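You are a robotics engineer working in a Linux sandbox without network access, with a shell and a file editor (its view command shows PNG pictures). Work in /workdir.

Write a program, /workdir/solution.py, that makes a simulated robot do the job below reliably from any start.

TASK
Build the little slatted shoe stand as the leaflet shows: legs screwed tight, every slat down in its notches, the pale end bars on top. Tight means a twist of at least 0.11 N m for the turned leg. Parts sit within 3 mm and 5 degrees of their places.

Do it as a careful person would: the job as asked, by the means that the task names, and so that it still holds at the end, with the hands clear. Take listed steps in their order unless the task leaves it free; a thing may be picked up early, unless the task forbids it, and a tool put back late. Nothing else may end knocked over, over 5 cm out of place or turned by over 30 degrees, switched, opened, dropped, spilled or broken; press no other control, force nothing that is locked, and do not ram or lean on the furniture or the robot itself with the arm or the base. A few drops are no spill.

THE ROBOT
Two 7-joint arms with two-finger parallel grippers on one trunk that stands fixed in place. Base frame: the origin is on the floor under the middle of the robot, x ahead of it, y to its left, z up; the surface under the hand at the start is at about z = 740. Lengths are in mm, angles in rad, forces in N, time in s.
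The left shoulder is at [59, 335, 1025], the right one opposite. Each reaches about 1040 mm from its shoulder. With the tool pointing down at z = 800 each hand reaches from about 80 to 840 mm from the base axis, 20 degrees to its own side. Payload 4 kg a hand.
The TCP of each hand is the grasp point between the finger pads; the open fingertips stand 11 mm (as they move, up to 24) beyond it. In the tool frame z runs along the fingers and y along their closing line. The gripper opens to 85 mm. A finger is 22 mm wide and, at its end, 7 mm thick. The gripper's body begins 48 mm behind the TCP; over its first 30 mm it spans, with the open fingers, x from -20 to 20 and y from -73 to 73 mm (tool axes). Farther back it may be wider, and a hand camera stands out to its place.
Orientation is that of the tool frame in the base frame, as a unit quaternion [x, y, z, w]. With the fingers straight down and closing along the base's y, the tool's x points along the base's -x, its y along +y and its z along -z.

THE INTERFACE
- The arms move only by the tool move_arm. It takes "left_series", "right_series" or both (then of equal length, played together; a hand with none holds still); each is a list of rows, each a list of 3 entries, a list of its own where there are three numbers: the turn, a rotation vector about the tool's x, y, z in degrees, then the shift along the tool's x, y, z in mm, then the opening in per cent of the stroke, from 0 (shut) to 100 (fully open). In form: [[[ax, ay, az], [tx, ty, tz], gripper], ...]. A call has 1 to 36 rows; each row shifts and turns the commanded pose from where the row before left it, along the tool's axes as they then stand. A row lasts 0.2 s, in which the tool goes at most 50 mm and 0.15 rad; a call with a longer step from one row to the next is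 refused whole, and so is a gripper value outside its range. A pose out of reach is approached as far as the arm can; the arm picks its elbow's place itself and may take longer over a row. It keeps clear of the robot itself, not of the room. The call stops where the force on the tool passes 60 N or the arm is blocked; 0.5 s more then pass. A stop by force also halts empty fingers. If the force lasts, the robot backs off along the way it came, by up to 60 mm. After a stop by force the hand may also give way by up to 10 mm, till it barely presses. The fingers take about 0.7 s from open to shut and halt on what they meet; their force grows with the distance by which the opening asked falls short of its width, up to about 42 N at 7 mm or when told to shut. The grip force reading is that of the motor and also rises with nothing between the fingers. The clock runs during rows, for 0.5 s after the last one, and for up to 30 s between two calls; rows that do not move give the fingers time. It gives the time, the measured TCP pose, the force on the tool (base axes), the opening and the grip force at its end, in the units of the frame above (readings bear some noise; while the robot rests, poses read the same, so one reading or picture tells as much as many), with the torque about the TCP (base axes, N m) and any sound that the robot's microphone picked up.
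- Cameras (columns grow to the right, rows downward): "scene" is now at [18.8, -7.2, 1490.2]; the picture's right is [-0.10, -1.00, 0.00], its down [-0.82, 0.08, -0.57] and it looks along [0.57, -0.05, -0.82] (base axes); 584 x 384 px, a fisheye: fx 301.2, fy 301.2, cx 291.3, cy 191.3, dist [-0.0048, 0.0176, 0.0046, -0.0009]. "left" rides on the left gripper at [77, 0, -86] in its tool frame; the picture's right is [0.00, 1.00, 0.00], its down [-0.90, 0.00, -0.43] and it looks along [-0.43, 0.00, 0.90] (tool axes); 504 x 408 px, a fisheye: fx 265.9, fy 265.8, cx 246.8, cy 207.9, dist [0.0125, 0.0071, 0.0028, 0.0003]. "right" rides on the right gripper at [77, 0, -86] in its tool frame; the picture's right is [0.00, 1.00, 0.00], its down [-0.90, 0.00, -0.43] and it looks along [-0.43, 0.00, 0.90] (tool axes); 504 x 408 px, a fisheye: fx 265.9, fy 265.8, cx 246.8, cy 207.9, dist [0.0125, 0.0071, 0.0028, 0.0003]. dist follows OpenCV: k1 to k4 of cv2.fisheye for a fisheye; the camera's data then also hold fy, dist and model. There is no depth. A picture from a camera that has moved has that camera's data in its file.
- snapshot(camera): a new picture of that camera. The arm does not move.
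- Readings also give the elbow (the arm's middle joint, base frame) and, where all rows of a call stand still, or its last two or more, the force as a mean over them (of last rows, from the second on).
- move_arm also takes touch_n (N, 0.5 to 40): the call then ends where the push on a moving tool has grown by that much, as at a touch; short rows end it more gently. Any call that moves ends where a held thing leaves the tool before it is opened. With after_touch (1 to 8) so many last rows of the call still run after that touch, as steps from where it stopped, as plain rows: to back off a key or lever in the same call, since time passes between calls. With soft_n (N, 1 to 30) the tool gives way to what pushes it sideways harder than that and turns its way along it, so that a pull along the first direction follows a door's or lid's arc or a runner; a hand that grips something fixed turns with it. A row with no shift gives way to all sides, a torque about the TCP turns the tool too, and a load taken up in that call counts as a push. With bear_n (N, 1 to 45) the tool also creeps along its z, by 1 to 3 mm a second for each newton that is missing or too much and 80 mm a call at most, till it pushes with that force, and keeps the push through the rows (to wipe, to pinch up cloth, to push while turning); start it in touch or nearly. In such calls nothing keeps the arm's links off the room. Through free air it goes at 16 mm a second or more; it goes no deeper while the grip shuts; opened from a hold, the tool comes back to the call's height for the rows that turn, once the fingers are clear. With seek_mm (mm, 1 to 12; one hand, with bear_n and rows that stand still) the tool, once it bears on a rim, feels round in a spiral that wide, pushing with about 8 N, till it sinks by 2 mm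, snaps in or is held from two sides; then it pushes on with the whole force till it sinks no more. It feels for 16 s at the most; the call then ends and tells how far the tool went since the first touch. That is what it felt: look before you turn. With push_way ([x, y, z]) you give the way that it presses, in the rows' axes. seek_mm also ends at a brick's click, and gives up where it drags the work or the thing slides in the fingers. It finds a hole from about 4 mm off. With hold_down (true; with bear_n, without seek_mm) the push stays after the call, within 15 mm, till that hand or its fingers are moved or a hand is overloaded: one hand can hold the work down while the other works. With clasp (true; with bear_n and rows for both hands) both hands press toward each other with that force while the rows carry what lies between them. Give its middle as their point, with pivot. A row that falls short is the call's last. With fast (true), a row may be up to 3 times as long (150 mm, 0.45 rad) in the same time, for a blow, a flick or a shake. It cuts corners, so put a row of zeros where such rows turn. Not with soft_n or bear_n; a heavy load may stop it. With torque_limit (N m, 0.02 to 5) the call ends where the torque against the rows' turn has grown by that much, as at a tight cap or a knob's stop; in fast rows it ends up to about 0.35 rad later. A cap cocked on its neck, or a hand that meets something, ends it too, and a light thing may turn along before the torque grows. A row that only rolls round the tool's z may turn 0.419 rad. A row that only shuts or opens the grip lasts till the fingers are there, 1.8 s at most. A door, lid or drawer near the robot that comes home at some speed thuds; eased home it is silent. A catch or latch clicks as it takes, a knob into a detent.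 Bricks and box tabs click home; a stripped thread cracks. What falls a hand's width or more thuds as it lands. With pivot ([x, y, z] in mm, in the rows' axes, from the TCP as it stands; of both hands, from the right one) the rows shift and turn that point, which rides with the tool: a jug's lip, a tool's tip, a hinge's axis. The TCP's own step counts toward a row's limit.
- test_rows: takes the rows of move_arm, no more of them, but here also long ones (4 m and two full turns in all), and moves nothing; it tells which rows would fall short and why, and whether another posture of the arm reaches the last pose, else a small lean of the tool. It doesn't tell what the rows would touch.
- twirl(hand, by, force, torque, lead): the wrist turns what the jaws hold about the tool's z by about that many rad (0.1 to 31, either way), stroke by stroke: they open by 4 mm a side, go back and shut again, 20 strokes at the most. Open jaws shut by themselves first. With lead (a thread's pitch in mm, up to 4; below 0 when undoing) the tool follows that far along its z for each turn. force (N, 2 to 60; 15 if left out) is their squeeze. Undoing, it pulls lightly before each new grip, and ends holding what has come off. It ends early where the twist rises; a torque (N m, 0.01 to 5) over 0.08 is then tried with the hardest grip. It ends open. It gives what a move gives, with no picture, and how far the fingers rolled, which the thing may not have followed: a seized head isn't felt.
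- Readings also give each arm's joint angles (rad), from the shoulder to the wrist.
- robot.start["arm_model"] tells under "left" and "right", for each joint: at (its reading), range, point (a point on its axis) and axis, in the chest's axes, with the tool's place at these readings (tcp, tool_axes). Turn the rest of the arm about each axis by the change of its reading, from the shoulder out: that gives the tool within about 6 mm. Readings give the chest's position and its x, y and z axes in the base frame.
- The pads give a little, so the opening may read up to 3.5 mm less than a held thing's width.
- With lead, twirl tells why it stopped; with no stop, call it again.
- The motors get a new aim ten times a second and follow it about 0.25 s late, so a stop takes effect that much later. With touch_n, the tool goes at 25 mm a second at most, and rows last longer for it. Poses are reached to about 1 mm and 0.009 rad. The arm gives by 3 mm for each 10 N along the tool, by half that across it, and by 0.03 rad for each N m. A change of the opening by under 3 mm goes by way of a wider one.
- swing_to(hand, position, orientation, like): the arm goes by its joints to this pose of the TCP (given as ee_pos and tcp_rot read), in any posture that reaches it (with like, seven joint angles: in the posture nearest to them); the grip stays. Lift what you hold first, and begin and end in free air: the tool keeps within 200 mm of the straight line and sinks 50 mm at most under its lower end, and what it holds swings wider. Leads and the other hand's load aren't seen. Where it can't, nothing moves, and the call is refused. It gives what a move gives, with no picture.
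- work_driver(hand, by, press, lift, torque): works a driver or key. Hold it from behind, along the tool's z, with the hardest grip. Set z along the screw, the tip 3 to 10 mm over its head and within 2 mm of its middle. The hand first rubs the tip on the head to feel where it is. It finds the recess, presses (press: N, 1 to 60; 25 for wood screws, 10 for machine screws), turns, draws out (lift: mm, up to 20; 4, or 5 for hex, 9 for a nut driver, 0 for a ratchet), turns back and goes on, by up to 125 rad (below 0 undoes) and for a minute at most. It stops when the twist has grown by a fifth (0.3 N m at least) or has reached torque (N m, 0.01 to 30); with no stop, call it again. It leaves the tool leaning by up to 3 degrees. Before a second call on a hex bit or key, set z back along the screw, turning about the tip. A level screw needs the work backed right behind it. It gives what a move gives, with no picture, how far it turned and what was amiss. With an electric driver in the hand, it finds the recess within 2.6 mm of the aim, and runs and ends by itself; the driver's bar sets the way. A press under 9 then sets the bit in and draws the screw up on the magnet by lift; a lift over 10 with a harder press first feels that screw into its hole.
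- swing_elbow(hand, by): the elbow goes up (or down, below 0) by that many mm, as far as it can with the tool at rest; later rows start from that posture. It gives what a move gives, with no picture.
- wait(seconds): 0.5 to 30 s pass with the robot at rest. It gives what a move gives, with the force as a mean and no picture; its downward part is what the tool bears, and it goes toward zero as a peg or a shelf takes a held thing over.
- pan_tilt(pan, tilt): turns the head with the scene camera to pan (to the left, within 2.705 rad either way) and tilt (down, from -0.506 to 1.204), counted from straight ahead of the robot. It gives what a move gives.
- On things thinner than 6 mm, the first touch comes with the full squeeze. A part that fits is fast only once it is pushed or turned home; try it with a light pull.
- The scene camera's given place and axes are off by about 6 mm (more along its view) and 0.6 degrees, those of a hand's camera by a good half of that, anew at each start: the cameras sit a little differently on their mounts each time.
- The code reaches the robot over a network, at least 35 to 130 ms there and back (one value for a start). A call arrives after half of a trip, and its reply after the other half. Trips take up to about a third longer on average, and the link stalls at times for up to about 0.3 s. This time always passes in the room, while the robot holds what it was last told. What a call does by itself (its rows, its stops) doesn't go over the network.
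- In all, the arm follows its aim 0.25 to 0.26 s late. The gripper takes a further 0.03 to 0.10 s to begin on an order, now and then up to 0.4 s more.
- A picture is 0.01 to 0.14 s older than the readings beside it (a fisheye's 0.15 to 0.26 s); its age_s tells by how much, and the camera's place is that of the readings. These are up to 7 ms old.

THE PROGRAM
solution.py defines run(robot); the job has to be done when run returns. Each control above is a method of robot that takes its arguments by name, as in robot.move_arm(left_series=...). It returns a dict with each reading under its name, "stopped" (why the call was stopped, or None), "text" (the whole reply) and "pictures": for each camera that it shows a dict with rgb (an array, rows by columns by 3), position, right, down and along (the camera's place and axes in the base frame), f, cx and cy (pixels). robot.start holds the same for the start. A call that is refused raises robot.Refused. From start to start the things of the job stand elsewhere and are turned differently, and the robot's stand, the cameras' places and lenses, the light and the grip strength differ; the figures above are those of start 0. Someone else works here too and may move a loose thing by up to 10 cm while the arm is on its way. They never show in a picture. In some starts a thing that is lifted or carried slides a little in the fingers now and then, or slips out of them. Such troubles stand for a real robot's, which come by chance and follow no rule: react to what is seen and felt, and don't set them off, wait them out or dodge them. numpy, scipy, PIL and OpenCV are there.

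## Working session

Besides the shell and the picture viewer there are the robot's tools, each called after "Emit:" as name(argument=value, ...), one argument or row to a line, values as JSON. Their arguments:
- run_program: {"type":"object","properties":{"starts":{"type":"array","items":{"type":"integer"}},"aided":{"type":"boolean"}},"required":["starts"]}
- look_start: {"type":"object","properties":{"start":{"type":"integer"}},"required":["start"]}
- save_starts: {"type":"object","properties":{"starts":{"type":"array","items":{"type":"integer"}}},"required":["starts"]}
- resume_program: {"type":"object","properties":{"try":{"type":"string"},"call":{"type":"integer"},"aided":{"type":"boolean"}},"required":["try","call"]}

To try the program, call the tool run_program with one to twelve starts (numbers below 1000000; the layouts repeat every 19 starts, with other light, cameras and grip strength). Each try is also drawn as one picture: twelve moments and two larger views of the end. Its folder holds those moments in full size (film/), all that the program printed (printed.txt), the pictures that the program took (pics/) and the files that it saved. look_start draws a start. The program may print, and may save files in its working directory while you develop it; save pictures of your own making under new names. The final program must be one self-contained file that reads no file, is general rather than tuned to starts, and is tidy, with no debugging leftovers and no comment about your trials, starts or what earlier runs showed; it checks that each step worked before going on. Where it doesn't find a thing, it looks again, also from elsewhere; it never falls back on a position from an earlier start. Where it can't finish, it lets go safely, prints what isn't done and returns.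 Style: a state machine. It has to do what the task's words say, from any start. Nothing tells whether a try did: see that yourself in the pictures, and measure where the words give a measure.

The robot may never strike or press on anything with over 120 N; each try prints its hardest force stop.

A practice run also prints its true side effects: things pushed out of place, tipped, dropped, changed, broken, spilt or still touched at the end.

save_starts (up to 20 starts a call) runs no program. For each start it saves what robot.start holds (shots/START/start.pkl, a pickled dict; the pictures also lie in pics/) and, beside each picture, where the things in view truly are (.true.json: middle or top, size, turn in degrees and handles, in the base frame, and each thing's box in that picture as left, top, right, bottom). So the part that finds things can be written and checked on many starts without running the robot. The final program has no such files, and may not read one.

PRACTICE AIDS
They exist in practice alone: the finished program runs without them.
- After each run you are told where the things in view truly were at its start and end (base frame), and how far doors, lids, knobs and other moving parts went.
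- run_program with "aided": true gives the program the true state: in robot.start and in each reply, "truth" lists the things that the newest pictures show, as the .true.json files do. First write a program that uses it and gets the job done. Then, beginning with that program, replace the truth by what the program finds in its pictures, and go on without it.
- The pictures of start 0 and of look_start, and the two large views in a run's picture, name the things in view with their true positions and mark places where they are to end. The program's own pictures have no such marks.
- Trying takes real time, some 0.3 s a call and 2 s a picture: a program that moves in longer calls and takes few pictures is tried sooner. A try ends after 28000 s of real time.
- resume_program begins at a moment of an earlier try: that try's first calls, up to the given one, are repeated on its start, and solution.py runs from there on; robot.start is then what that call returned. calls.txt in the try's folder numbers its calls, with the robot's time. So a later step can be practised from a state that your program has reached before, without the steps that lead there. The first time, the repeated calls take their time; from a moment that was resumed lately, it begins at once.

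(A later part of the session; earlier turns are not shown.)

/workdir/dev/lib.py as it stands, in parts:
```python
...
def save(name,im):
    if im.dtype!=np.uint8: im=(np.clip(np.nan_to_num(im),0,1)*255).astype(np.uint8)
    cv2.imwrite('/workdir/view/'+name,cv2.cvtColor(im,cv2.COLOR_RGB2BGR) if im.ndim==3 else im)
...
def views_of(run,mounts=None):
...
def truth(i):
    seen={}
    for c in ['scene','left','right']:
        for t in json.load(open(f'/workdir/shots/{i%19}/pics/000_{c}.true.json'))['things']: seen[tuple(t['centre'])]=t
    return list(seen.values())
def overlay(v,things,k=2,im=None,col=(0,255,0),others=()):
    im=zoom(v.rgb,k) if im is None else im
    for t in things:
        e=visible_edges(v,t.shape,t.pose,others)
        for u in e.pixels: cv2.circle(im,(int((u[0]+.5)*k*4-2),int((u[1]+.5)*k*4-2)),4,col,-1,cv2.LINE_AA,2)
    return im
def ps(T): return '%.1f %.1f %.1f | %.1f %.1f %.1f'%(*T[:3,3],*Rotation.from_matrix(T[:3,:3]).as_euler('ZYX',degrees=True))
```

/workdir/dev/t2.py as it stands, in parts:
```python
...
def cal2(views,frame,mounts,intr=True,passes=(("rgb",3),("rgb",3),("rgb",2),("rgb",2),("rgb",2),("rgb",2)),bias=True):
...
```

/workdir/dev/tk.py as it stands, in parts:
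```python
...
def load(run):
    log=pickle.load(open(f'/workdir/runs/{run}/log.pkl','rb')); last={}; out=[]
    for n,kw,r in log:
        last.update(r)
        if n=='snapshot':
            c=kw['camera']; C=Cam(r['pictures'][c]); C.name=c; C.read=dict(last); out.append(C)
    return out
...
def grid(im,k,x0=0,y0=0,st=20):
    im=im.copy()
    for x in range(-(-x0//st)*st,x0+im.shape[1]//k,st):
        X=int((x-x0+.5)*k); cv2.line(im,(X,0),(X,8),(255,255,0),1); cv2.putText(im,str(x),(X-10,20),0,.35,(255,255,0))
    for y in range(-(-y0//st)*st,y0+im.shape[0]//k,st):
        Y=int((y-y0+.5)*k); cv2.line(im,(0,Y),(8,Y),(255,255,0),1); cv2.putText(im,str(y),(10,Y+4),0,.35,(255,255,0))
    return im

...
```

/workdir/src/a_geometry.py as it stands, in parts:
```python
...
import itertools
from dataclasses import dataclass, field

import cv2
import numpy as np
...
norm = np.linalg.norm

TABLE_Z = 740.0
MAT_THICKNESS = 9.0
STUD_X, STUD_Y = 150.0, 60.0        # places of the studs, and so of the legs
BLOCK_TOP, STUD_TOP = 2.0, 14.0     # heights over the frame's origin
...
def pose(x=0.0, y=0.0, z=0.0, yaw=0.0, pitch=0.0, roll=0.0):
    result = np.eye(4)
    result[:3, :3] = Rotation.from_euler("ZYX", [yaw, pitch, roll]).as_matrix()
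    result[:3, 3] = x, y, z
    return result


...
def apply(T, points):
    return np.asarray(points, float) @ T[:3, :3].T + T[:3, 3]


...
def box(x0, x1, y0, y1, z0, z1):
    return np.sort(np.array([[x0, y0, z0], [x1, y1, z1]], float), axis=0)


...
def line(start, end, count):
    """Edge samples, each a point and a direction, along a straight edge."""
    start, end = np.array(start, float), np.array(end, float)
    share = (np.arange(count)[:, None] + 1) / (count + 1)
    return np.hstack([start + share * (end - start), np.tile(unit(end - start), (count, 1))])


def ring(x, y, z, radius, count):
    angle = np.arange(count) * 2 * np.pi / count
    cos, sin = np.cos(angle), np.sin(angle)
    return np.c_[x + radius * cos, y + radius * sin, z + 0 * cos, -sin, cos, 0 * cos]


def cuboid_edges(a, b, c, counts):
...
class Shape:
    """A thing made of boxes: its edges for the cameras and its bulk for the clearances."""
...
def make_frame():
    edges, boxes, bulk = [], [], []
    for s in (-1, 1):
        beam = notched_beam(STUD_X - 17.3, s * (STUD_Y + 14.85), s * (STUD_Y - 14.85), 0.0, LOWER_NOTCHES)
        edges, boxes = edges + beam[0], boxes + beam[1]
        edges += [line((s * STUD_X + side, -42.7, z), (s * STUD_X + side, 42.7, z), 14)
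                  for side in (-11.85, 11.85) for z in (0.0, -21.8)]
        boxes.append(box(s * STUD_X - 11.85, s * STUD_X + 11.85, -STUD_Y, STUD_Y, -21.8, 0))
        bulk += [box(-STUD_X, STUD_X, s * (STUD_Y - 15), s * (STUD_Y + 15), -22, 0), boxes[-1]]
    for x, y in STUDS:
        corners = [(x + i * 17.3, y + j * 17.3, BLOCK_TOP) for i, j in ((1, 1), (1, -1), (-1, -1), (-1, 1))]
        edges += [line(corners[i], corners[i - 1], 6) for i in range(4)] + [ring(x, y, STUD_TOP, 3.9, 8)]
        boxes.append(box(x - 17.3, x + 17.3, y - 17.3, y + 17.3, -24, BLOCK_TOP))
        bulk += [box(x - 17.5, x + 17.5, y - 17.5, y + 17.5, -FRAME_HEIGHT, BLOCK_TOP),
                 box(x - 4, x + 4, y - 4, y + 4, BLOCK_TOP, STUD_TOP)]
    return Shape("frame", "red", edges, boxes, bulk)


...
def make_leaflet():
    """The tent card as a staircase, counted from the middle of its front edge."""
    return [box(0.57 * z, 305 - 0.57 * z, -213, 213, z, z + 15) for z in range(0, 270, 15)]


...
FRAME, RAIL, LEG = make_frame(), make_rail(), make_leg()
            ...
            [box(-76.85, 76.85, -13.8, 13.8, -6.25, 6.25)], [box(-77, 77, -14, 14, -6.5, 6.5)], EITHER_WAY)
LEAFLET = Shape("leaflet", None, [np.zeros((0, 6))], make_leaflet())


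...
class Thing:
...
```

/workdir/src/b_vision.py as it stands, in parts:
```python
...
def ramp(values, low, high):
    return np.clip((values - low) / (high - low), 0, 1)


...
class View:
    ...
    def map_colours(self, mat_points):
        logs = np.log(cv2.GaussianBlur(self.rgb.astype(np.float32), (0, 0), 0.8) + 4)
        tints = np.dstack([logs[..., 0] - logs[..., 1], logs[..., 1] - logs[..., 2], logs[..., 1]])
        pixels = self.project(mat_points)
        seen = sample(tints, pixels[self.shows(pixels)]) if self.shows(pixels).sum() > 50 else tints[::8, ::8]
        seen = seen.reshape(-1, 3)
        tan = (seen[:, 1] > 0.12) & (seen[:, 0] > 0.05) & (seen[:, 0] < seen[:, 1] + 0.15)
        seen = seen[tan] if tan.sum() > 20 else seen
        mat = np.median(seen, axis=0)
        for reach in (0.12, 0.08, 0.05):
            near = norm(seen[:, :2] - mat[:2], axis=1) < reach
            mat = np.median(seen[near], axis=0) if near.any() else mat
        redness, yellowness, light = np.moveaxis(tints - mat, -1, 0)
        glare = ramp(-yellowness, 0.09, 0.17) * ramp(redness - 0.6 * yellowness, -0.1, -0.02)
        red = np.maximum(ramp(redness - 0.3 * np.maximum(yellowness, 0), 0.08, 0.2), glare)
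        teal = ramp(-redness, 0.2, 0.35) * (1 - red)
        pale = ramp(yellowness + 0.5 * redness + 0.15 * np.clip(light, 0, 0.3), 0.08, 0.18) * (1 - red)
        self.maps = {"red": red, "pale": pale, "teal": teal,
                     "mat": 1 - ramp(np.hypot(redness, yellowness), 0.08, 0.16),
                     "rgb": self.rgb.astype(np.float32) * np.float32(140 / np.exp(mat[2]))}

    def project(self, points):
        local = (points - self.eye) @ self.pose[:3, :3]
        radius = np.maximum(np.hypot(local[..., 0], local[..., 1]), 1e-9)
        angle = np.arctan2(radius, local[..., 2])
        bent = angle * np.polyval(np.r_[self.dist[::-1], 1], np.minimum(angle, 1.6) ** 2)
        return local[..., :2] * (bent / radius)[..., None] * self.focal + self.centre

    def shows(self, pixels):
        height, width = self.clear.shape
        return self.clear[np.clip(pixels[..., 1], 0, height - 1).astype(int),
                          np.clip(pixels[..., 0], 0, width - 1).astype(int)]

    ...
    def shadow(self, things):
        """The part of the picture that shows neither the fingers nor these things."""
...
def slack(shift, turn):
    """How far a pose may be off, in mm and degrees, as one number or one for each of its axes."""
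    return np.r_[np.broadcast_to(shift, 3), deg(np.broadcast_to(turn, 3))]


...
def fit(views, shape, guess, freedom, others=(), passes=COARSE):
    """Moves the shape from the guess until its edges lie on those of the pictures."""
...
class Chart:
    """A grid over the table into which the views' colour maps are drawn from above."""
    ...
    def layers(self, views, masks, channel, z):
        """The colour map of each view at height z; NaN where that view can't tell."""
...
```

```bash
cd /workdir/dev && grep -v "^ *$" ../runs/005_start0/printed.txt | cut -c1-220 | head -70; python - <<'EOF'
import pickle
log=pickle.load(open('/workdir/runs/005_start0/log.pkl','rb'))
for n,kw,r in log:
    if r.get('stopped'): print(r['text'][:1500]); break
print(log[3][2].keys())
EOF
```

```text
arr cmd [617. -17. 830.] err [-3.   1.7 -1.6] [-0.11  0.    0.  ]
w cmd [617. -17. 830.] err [-3.1  1.4 -1.6] [0. 0. 0.]
w cmd [617. -17. 830.] err [-3.2  1.4 -1.7] [0. 0. 0.]
null cmd [617. -17. 830.] err [-3.2  1.4 -1.7] [0. 0. 0.]
null cmd [617. -17. 830.] err [-3.2  1.4 -1.7] [0. 0. 0.]
step 0 0.5 cmd [617.5 -17.  830. ] err [-1.9  1.2 -1.2] [0. 0. 0.]
step 0 0.5 cmd [618. -17. 830.] err [-1.7  0.9 -1.3] [0. 0. 0.]
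step 0 0.5 cmd [618.5 -17.  830. ] err [-1.2 -0.3 -0.2] [0. 0. 0.]
step 0 0.5 cmd [619. -17. 830.] err [-0.7  0.7 -0.7] [0.   0.   0.11]
step 0 0.5 cmd [619.5 -17.  830. ] err [ 0.   0.1 -0.5] [0. 0. 0.]
step 0 -0.5 cmd [619. -17. 830.] err [ 0.4  0.1 -0.5] [0. 0. 0.]
step 0 -0.5 cmd [618.5 -17.  830. ] err [ 1.   0.1 -0.4] [0. 0. 0.]
step 0 -0.5 cmd [618. -17. 830.] err [ 0.4  0.3 -0.2] [0. 0. 0.]
step 0 -0.5 cmd [617.5 -17.  830. ] err [ 1.   0.3 -0.2] [0. 0. 0.]
step 0 -0.5 cmd [617. -17. 830.] err [ 0.3 -0.6 -0.1] [0. 0. 0.]
step 1 0.5 cmd [617.  -16.5 830. ] err [ 0.5 -0.1 -0.2] [0. 0. 0.]
step 1 0.5 cmd [617. -16. 830.] err [-0.5  0.5 -0.5] [0. 0. 0.]
step 1 0.5 cmd [617.  -15.5 830. ] err [ 0.5 -0.1  0.1] [0.   0.   0.11]
step 1 0.5 cmd [617. -15. 830.] err [-0.4  0.5 -0.2] [0. 0. 0.]
step 1 0.5 cmd [617.  -14.5 830. ] err [ 0.8 -0.3 -0.3] [0. 0. 0.]
step 1 -0.5 cmd [617. -15. 830.] err [ 0.8  0.2 -0.3] [0. 0. 0.]
step 1 -0.5 cmd [617.  -15.5 830. ] err [ 0.7 -0.4 -1. ] [0. 0. 0.]
step 1 -0.5 cmd [617. -16. 830.] err [ 0.6  0.2 -1.3] [0. 0. 0.]
step 1 -0.5 cmd [617.  -16.5 830. ] err [-0.4 -0.1  0.4] [0. 0. 0.]
step 1 -0.5 cmd [617. -17. 830.] err [ 0.3  0.3 -0.3] [0. 0. 0.]
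z -3.0 cmd [617. -17. 827.] err [ 0.6 -0.7 -0.3] [0. 0. 0.]
z -3.0 cmd [617. -17. 824.] err [-0.4 -0.4  0.4] [0. 0. 0.]
z -3.0 cmd [617. -17. 821.] err [-0.1  0.  -0.2] [0. 0. 0.]
z 3.0 cmd [617. -17. 824.] err [-0.2  0.   0.4] [0. 0. 0.]
z 3.0 cmd [617. -17. 827.] err [-0.2 -0.1  0.7] [0. 0. 0.]
z 3.0 cmd [617. -17. 830.] err [ 0.  -0.2  0.9] [0. 0. 0.]
touch [616.5 -18.  817.8]
up [616.7 -17.3 830.1]
touch [616.8 -17.3 817.7]
up [616.5 -17.6 830. ]
touch [616.9 -17.6 818.4]
up [616.6 -17.1 829.5]
leg shut t 51.8 [567.3 388.7 870.5] F [ 0.8 -0.8 -0.3] T [0.01, -0.02, 0.0] w 28.4 42.0 | None | 
over t 58.5 [557.4 133.6 929.4] F [ 0.3 -0.2 -1. ] T [0.03, 0.0, -0.03] w 28.4 41.8 | None | 
touch t 61.2 [557.2 133.8 914.7] F [-0.5 -0.3 -0.8] T [0.04, -0.01, -0.01] w 28.4 41.7 | stopped in row 10 (left hand): the force on the tool changed by as much as was asked; the commanded pose now lies on the row's line
[-0.024, 0.771, -0.761, 1.36, 0.539, 1.222, 2.363]
twirl t 133.1 [558.3 134.3 911.7] F [ 1.2 -0.1 -0.3] T [0.0, 0.03, 0.0] w 42.0 0.0 | None | fingers rolled: 16.406 / strokes: 6
[-0.094, 0.822, -0.911, 1.379, 0.663, 1.243, 2.976]
dict_keys(['stopped', 'text', 'time', 'left_ee_pos', 'left_tcp_rot', 'left_ft_force', 'left_mean force', 'left_torque', 'left_width', 'left_gripper_force', 'left_joint angles', 'left_elbow', 'right_ee_pos', 'right_tcp_ro
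twirl t 163.7 [558.4 134.1 911.6] F [ 0.6 -0.7 -0.5] T [0.03, 0.0, 0.01] w 42.0 0.0 | the twist at the wrist rose to the torque asked for | fingers rolled: 2.321 / strokes: 4 / stopped: the twist at the wrist rose to the
twist t 166.3 [558.4 134.1 911.6] F [-0.7  0.1  1. ] T [-0.02, 0.0, 0.18] w 28.6 42.2 | None | 
twist t 167.7 [558.6 134.4 911.6] F [ 1.1  0.5 -0.2] T [0.04, 0.05, 0.32] w 28.6 41.8 | None | 
twist t 169.2 [558.8 134.3 911.6] F [ 1.1  0.3 -0.8] T [0.0, -0.01, 0.28] w 28.6 42.2 | None | 
twist t 170.6 [558.8 134.2 911.6] F [ 0.8 -0.2  0.3] T [0.0, -0.01, 0.3] w 28.6 41.5 | None | 
twist t 172.0 [557.9 133.8 911.6] F [1.1 0.4 0.1] T [0.05, -0.03, 0.35] w 28.6 41.9 | None | 
twist t 173.4 [558.  133.7 911.6] F [ 1.3  0.4 -0.7] T [0.0, 0.0, 0.33] w 28.6 42.1 | None | 
time: 61.2
left_ee_pos: [557.2, 133.8, 914.7]
left_tcp_rot: [-0.001, 1.0, 0.002, 0.0]
left_ft_force: [-0.5, -0.3, -0.8]
left_torque: [0.04, -0.01, -0.01]
left_width: 28.4
left_gripper_force: 41.7
left_joint angles: [-0.024, 0.771, -0.761, 1.36, 0.539, 1.222, 2.363]
left_elbow: [349.6, 344.5, 1331.0]
right_ee_pos: [451.2, -399.6, 999.2]
right_tcp_rot: [0.0, 1.0, 0.0, 0.0]
right_ft_force: [-0.2, 0.4, 0.1]
right_torque: [0.02, -0.03, -0.02]
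right_width: 85.0
right_gripper_force: 0.0
right_joint angles: [-0.784, 0.37, -0.827, 1.693, 0.29, 1.206, 3.028]
right_elbow: [160.0, -440.2, 1419.2]
left joints allow a turn about the tool's z of: [1.047, -6.283]
chest position: [-0.0, -0.1, 1025.0]
chest axes: [[1.0, 0.0, 0.0], [0.0, 1.0, 0.0], [0.0, 0.0, 1.0]]
head pan, tilt: [-0.096, 0.965]
stopped in row 10 (left hand): the force on the tool changed by as much as was asked; the commanded pose now lies on the row's line, as far along as the tool got
dict_keys(['stopped', 'text', 'time', 'left_ee_pos', 'left_tcp_rot', 'left_ft_force', 'left_mean force', 'left_torque', 'left_width', 'left_gripper_force', 'left_joint angles', 'left_elbow', 'right_ee_pos', 'right_tcp_rot', 'right_ft_force', 'right_mean force', 'right_torque', 'right_width', 'right_gripper_force', 'right_joint angles', 'right_elbow', 'chest position', 'chest axes', 'head pan, tilt', 'truth', 'pictures'])
```

```bash
cd /workdir/dev && cat > t5.py <<'EOF'
from lib import *
out=[]
for i in (0,5,8,11,14,15):
    F,m=pickle.load(open(f'cal{i}.pkl','rb'))
    V,log=views_of(f'006_start{i}',m)
    v=V[3]; out.append(np.vstack([v.rgb[:300]/255.,np.dstack([v.maps['red'],v.maps['pale'],v.maps['teal']])[:300]]))
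save('m.png',np.vstack([np.hstack(out[:3]),np.hstack(out[3:])]))
EOF
python t5.py
```

```text
(no output)
```

View /workdir/view/m.png

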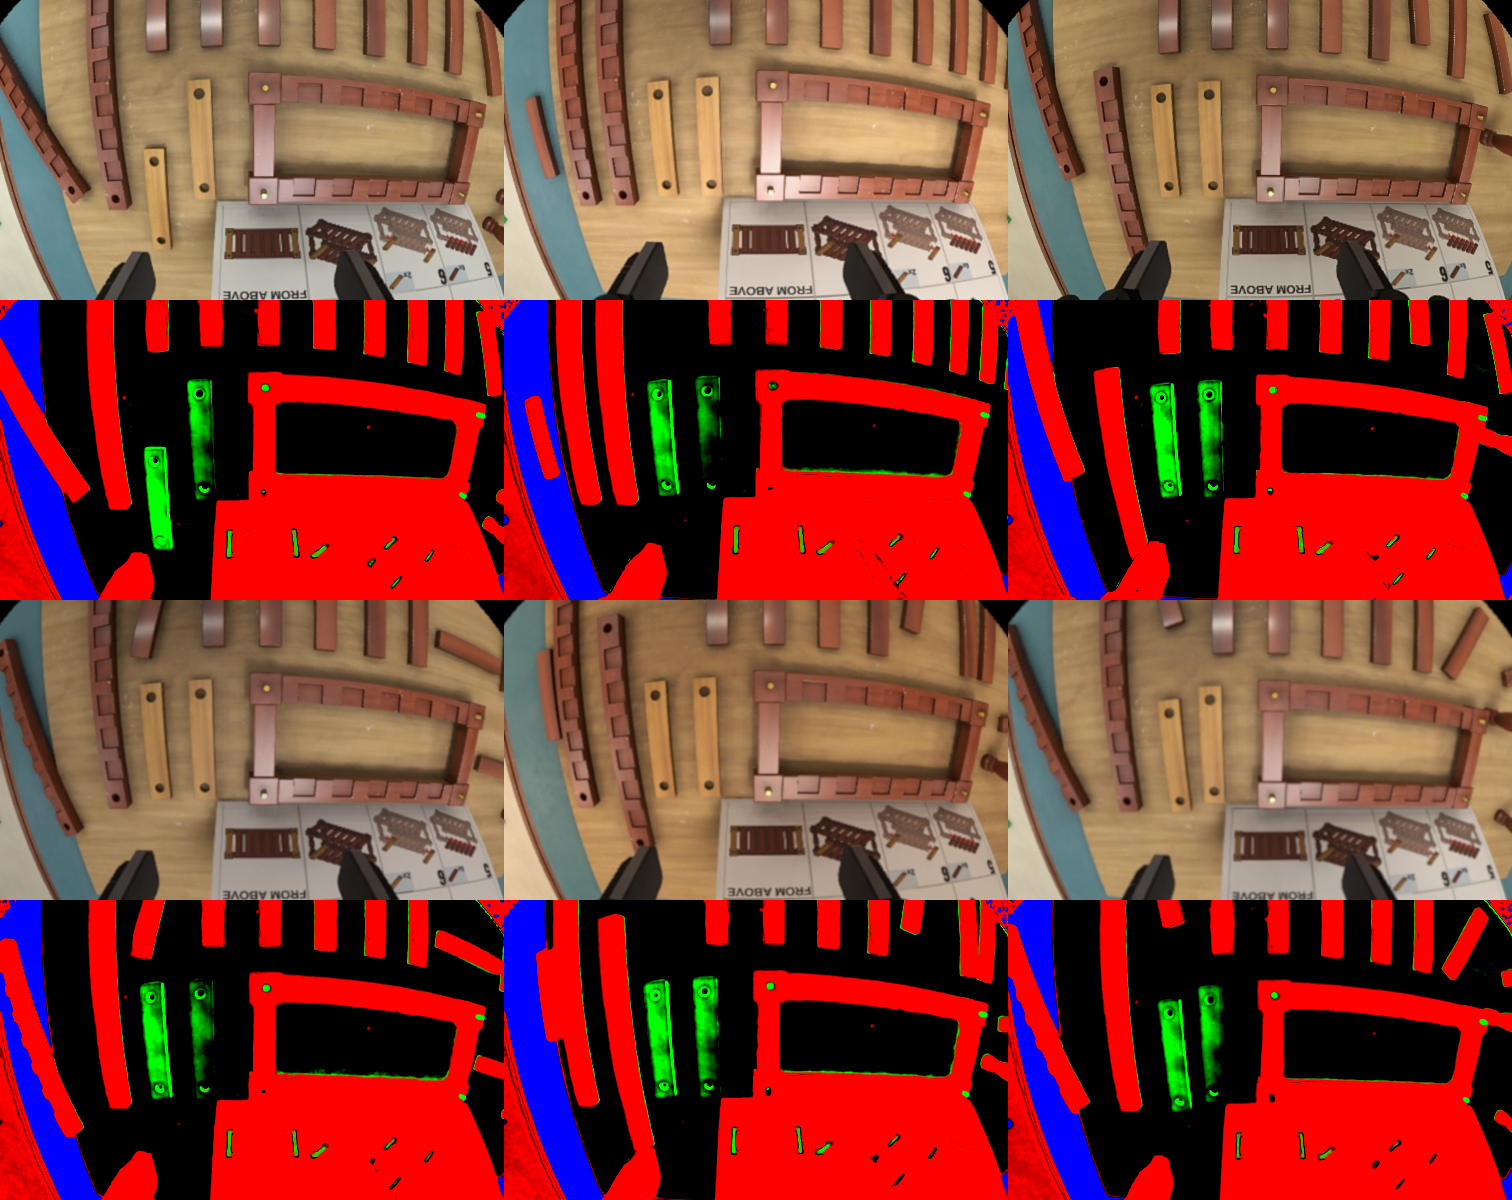

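```bash
cd /workdir/dev && cat > t6.py <<'EOF'
from t2 import *
out=[]
for i in (0,5,8,11,14,15):
    F0,m0=pickle.load(open(f'cal{i}.pkl','rb'))
    V,log=views_of(f'006_start{i}',m0); V=V[1:]
    F,m,K,b,res=cal2(V,F0,dict(m0),0,passes=(("rgb",3),("rgb",2),("rgb",2)))
    pickle.dump((F,m),open(f'cal{i}.pkl','wb'))
    ch=Chart(F[:2,3]-(360,660),F[:2,3]+(460,660),2.0)
    M=[v.shadow([Thing(FRAME,F)]) for v in V]
    t=np.nanmedian(ch.layers(V,M,'teal',745),0); t=np.nan_to_num(t)
    def runs(p,c): 
        d=np.diff(np.r_[0,p>.5,0]); return [(round(c[a]),round(c[b-1])) for a,b in zip(np.where(d>0)[0],np.where(d<0)[0]) if b-a>2]
    xs=ch.grid[:,0,0]-F[0,3]; ys=ch.grid[0,:,1]-F[1,3]
    print(i,ps(F),'y',runs(np.percentile(t[(xs>-250)&(xs<250)],75,axis=0),ys),'x',runs(np.percentile(t[:,(abs(ys)>250)&(abs(ys)<440)],75,axis=1),xs))
    rgb=np.nanmedian(np.array([np.where((cv2.remap(mk.astype(np.uint8),v.project(np.dstack([ch.grid,np.full(ch.grid.shape[:2],745)])).astype(np.float32),None,0)>0)[...,None],cv2.remap(v.maps['rgb'],v.project(np.dstack([ch.grid,np.full(ch.grid.shape[:2],745)])).astype(np.float32),None,1),np.nan) for v,mk in zip(V,M)][:4]+[np.where((cv2.remap(mk.astype(np.uint8),v.project(np.dstack([ch.grid,np.full(ch.grid.shape[:2],745)])).astype(np.float32),None,0)>0)[...,None],cv2.remap(v.maps['rgb'],v.project(np.dstack([ch.grid,np.full(ch.grid.shape[:2],745)])).astype(np.float32),None,1),np.nan) for v,mk in zip(V[9:13],M[9:13])]),0)
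    out.append(rgb[::-1,::-1]/255)
save('m.png',np.vstack([np.hstack(out[j:j+2]) for j in (0,2,4)]))
EOF
python t6.py 2>/dev/null
```

```text
0 617.0 -17.1 785.5 | 90.1 0.0 -0.0 y [(-582, -468), (470, 580), (614, 658)] x [(-276, -272), (296, 458)]
5 565.5 -16.4 785.2 | 89.9 -0.0 0.0 y [(-582, -468), (468, 580), (614, 658)] x [(-276, -272), (296, 460)]
8 665.9 -67.4 784.9 | 90.1 -0.0 0.0 y [(-582, -470), (468, 578), (612, 658)] x [(296, 458)]
11 516.6 -67.4 785.8 | 90.1 -0.0 -0.0 y [(-582, -470), (472, 580), (614, 658)] x [(296, 458)]
14 565.0 -67.2 785.4 | 90.0 0.0 0.0 y [(-582, -470), (468, 582), (614, 658)] x [(296, 460)]
15 515.2 33.3 785.3 | 90.0 -0.0 0.0 y [(-582, -470), (468, 578), (612, 658)] x [(-276, -272), (296, 458)]
```

View /workdir/view/m.png

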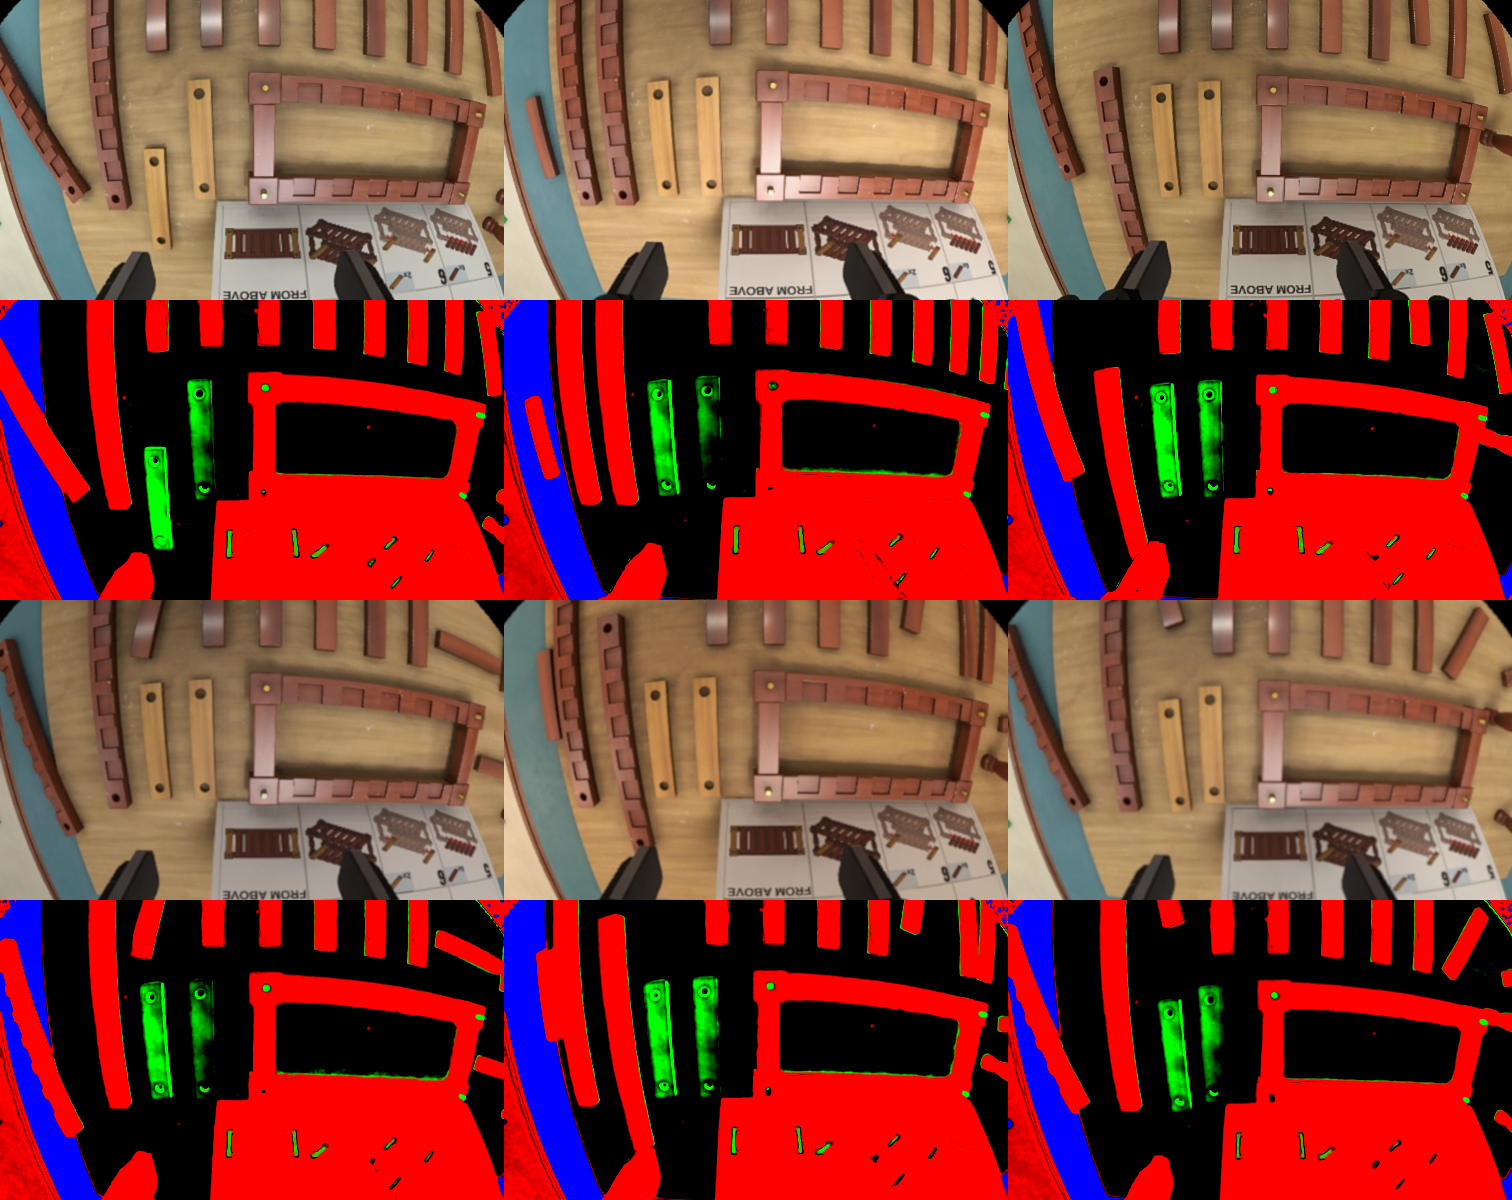

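```bash
cd /workdir && python - <<'EOF'
import re
p='src/a_geometry.py'; s=open(p).read()
s=s.replace('''from dataclasses import dataclass, field
''','''from dataclasses import dataclass, field
from enum import Enum, auto
''')
s=s.replace('''TABLE_Z = 740.0
MAT_THICKNESS = 9.0
''','''TABLE_Z, MAT_Z = 740.0, 749.0
''')
s=s.replace('''    """The tent card as a staircase, counted from the middle of its front edge."""
    return [box(0.57 * z, 305 - 0.57 * z, -213, 213, z, z + 15) for z in range(0, 270, 15)]
''','''    """The tent card as a staircase, counted from the mat on which it stands."""
    return [box(-213, 213, -75 - 0.57 * z, -380 + 0.57 * z, z, z + 15) for z in range(0, 270, 15)]
''')
s=s.replace('''LEAFLET = Shape("leaflet", None, [np.zeros((0, 6))], make_leaflet())
''','''MAT = Shape("mat", "not table", cuboid_edges(465, 281.5, 0.2, (30, 30, 0))[:6], [box(-465, 465, -281.5, 281.5, -9, 0.2)])
LEAFLET = Shape("leaflet", None, [np.zeros((0, 6))], make_leaflet())
TABLE_TOP = box(-584, 584, -480, 291, -1e3, 1e3)    # inside its rim, counted from the mat
''')
s=s.replace('''cuboid_edges(465, 281.5, 0.2, (30, 30, 0))[:6], [box(-465, 465, -281.5, 281.5, -9, 0.2)])''','''polygon([(465, 281.5, 0), (465, -281.5, 0), (-465, -281.5, 0), (-465, 281.5, 0)], 30),
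            [box(-465, 465, -281.5, 281.5, -9, 0)])''')
s=s.replace('''def ring(x, y, z, radius, count):''','''def polygon(corners, count):
    return [line(corners[i], corners[i - 1], count) for i in range(len(corners))]


def ring(x, y, z, radius, count):''')
s=s.replace('''edges += [line(corners[i], corners[i - 1], 6) for i in range(4)] + [ring''','''edges += polygon(corners, 6) + [ring''')
open(p,'w').write(s)
p='src/b_vision.py'; s=open(p).read()
s=s.replace("0.15 * np.clip(light, 0, 0.3), 0.08, 0.18)","0.15 * np.clip(light, 0, 0.3), 0.035, 0.11)")
s=s.replace('''        self.maps = {"red": red, "pale": pale, "teal": teal,
                     "mat": 1 - ramp(np.hypot(redness, yellowness), 0.08, 0.16),
''','''        self.maps = {"red": red, "pale": pale, "table": teal, "not table": 1 - teal,
''')
open(p,'w').write(s)
EOF
cat > dev/t7.py <<'EOF'
from lib import *
# leg profile from pictures
import itertools
ims=[]
for i in (0,8):
    F,m=pickle.load(open(f'cal{i}.pkl','rb'))
    V,log=views_of(f'006_start{i}',m); V=V[1:]
    t=[t for t in truth(i) if 'leg' in t['name']][0]; print(t)
    g=pose(t['centre'][0],t['centre'][1],749)
    vs=[v for v in V if v.shows(v.project(apply(g,[[0,0,0],[0,0,159]]))).all() and norm(v.eye-g[:3,3])<480]
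    f=fit(vs,LEG,g,slack((5,5,3),(1,1,.01))); print(len(vs),ps(f.pose),f.score,f.count,f.spread)
    for v in vs[:4]:
        im=overlay(v,[Thing(LEG,f.pose)],4); c=(v.project(apply(f.pose,(0,0,90)))*4).astype(int)
        ims.append(cv2.getRectSubPix(im,(380,480),tuple(map(float,c))))
while len(ims)%4: ims.append(ims[0]*0)
save('m.png',np.vstack([np.hstack(ims[j:j+4]) for j in range(0,len(ims),4)]))
EOF
cd dev && python t7.py
```

```text
{'name': 'turned leg', 'centre': [567.0, 388.0, 828.0], 'size': [30.0, 30.0, 159.0], 'yaw': -150.0, 'tilt': 0, 'foot_top_z': [749.0, 908.0], 'box': [474, 205, 531, 256]}
3 567.5 387.8 748.4 | 0.0 -0.1 -0.0 0.8265616817404743 259 [0.28 0.26 0.23 0.   0.   0.  ]
{'name': 'turned leg', 'centre': [514.0, 316.0, 828.0], 'size': [30.0, 30.0, 159.0], 'yaw': 179.0, 'tilt': 0, 'foot_top_z': [749.0, 908.0], 'box': [445, 175, 502, 218]}
3 513.2 315.5 747.5 | 0.0 -0.0 -0.0 0.8638054887696224 286 [0.21 0.27 0.21 0.   0.   0.  ]
```

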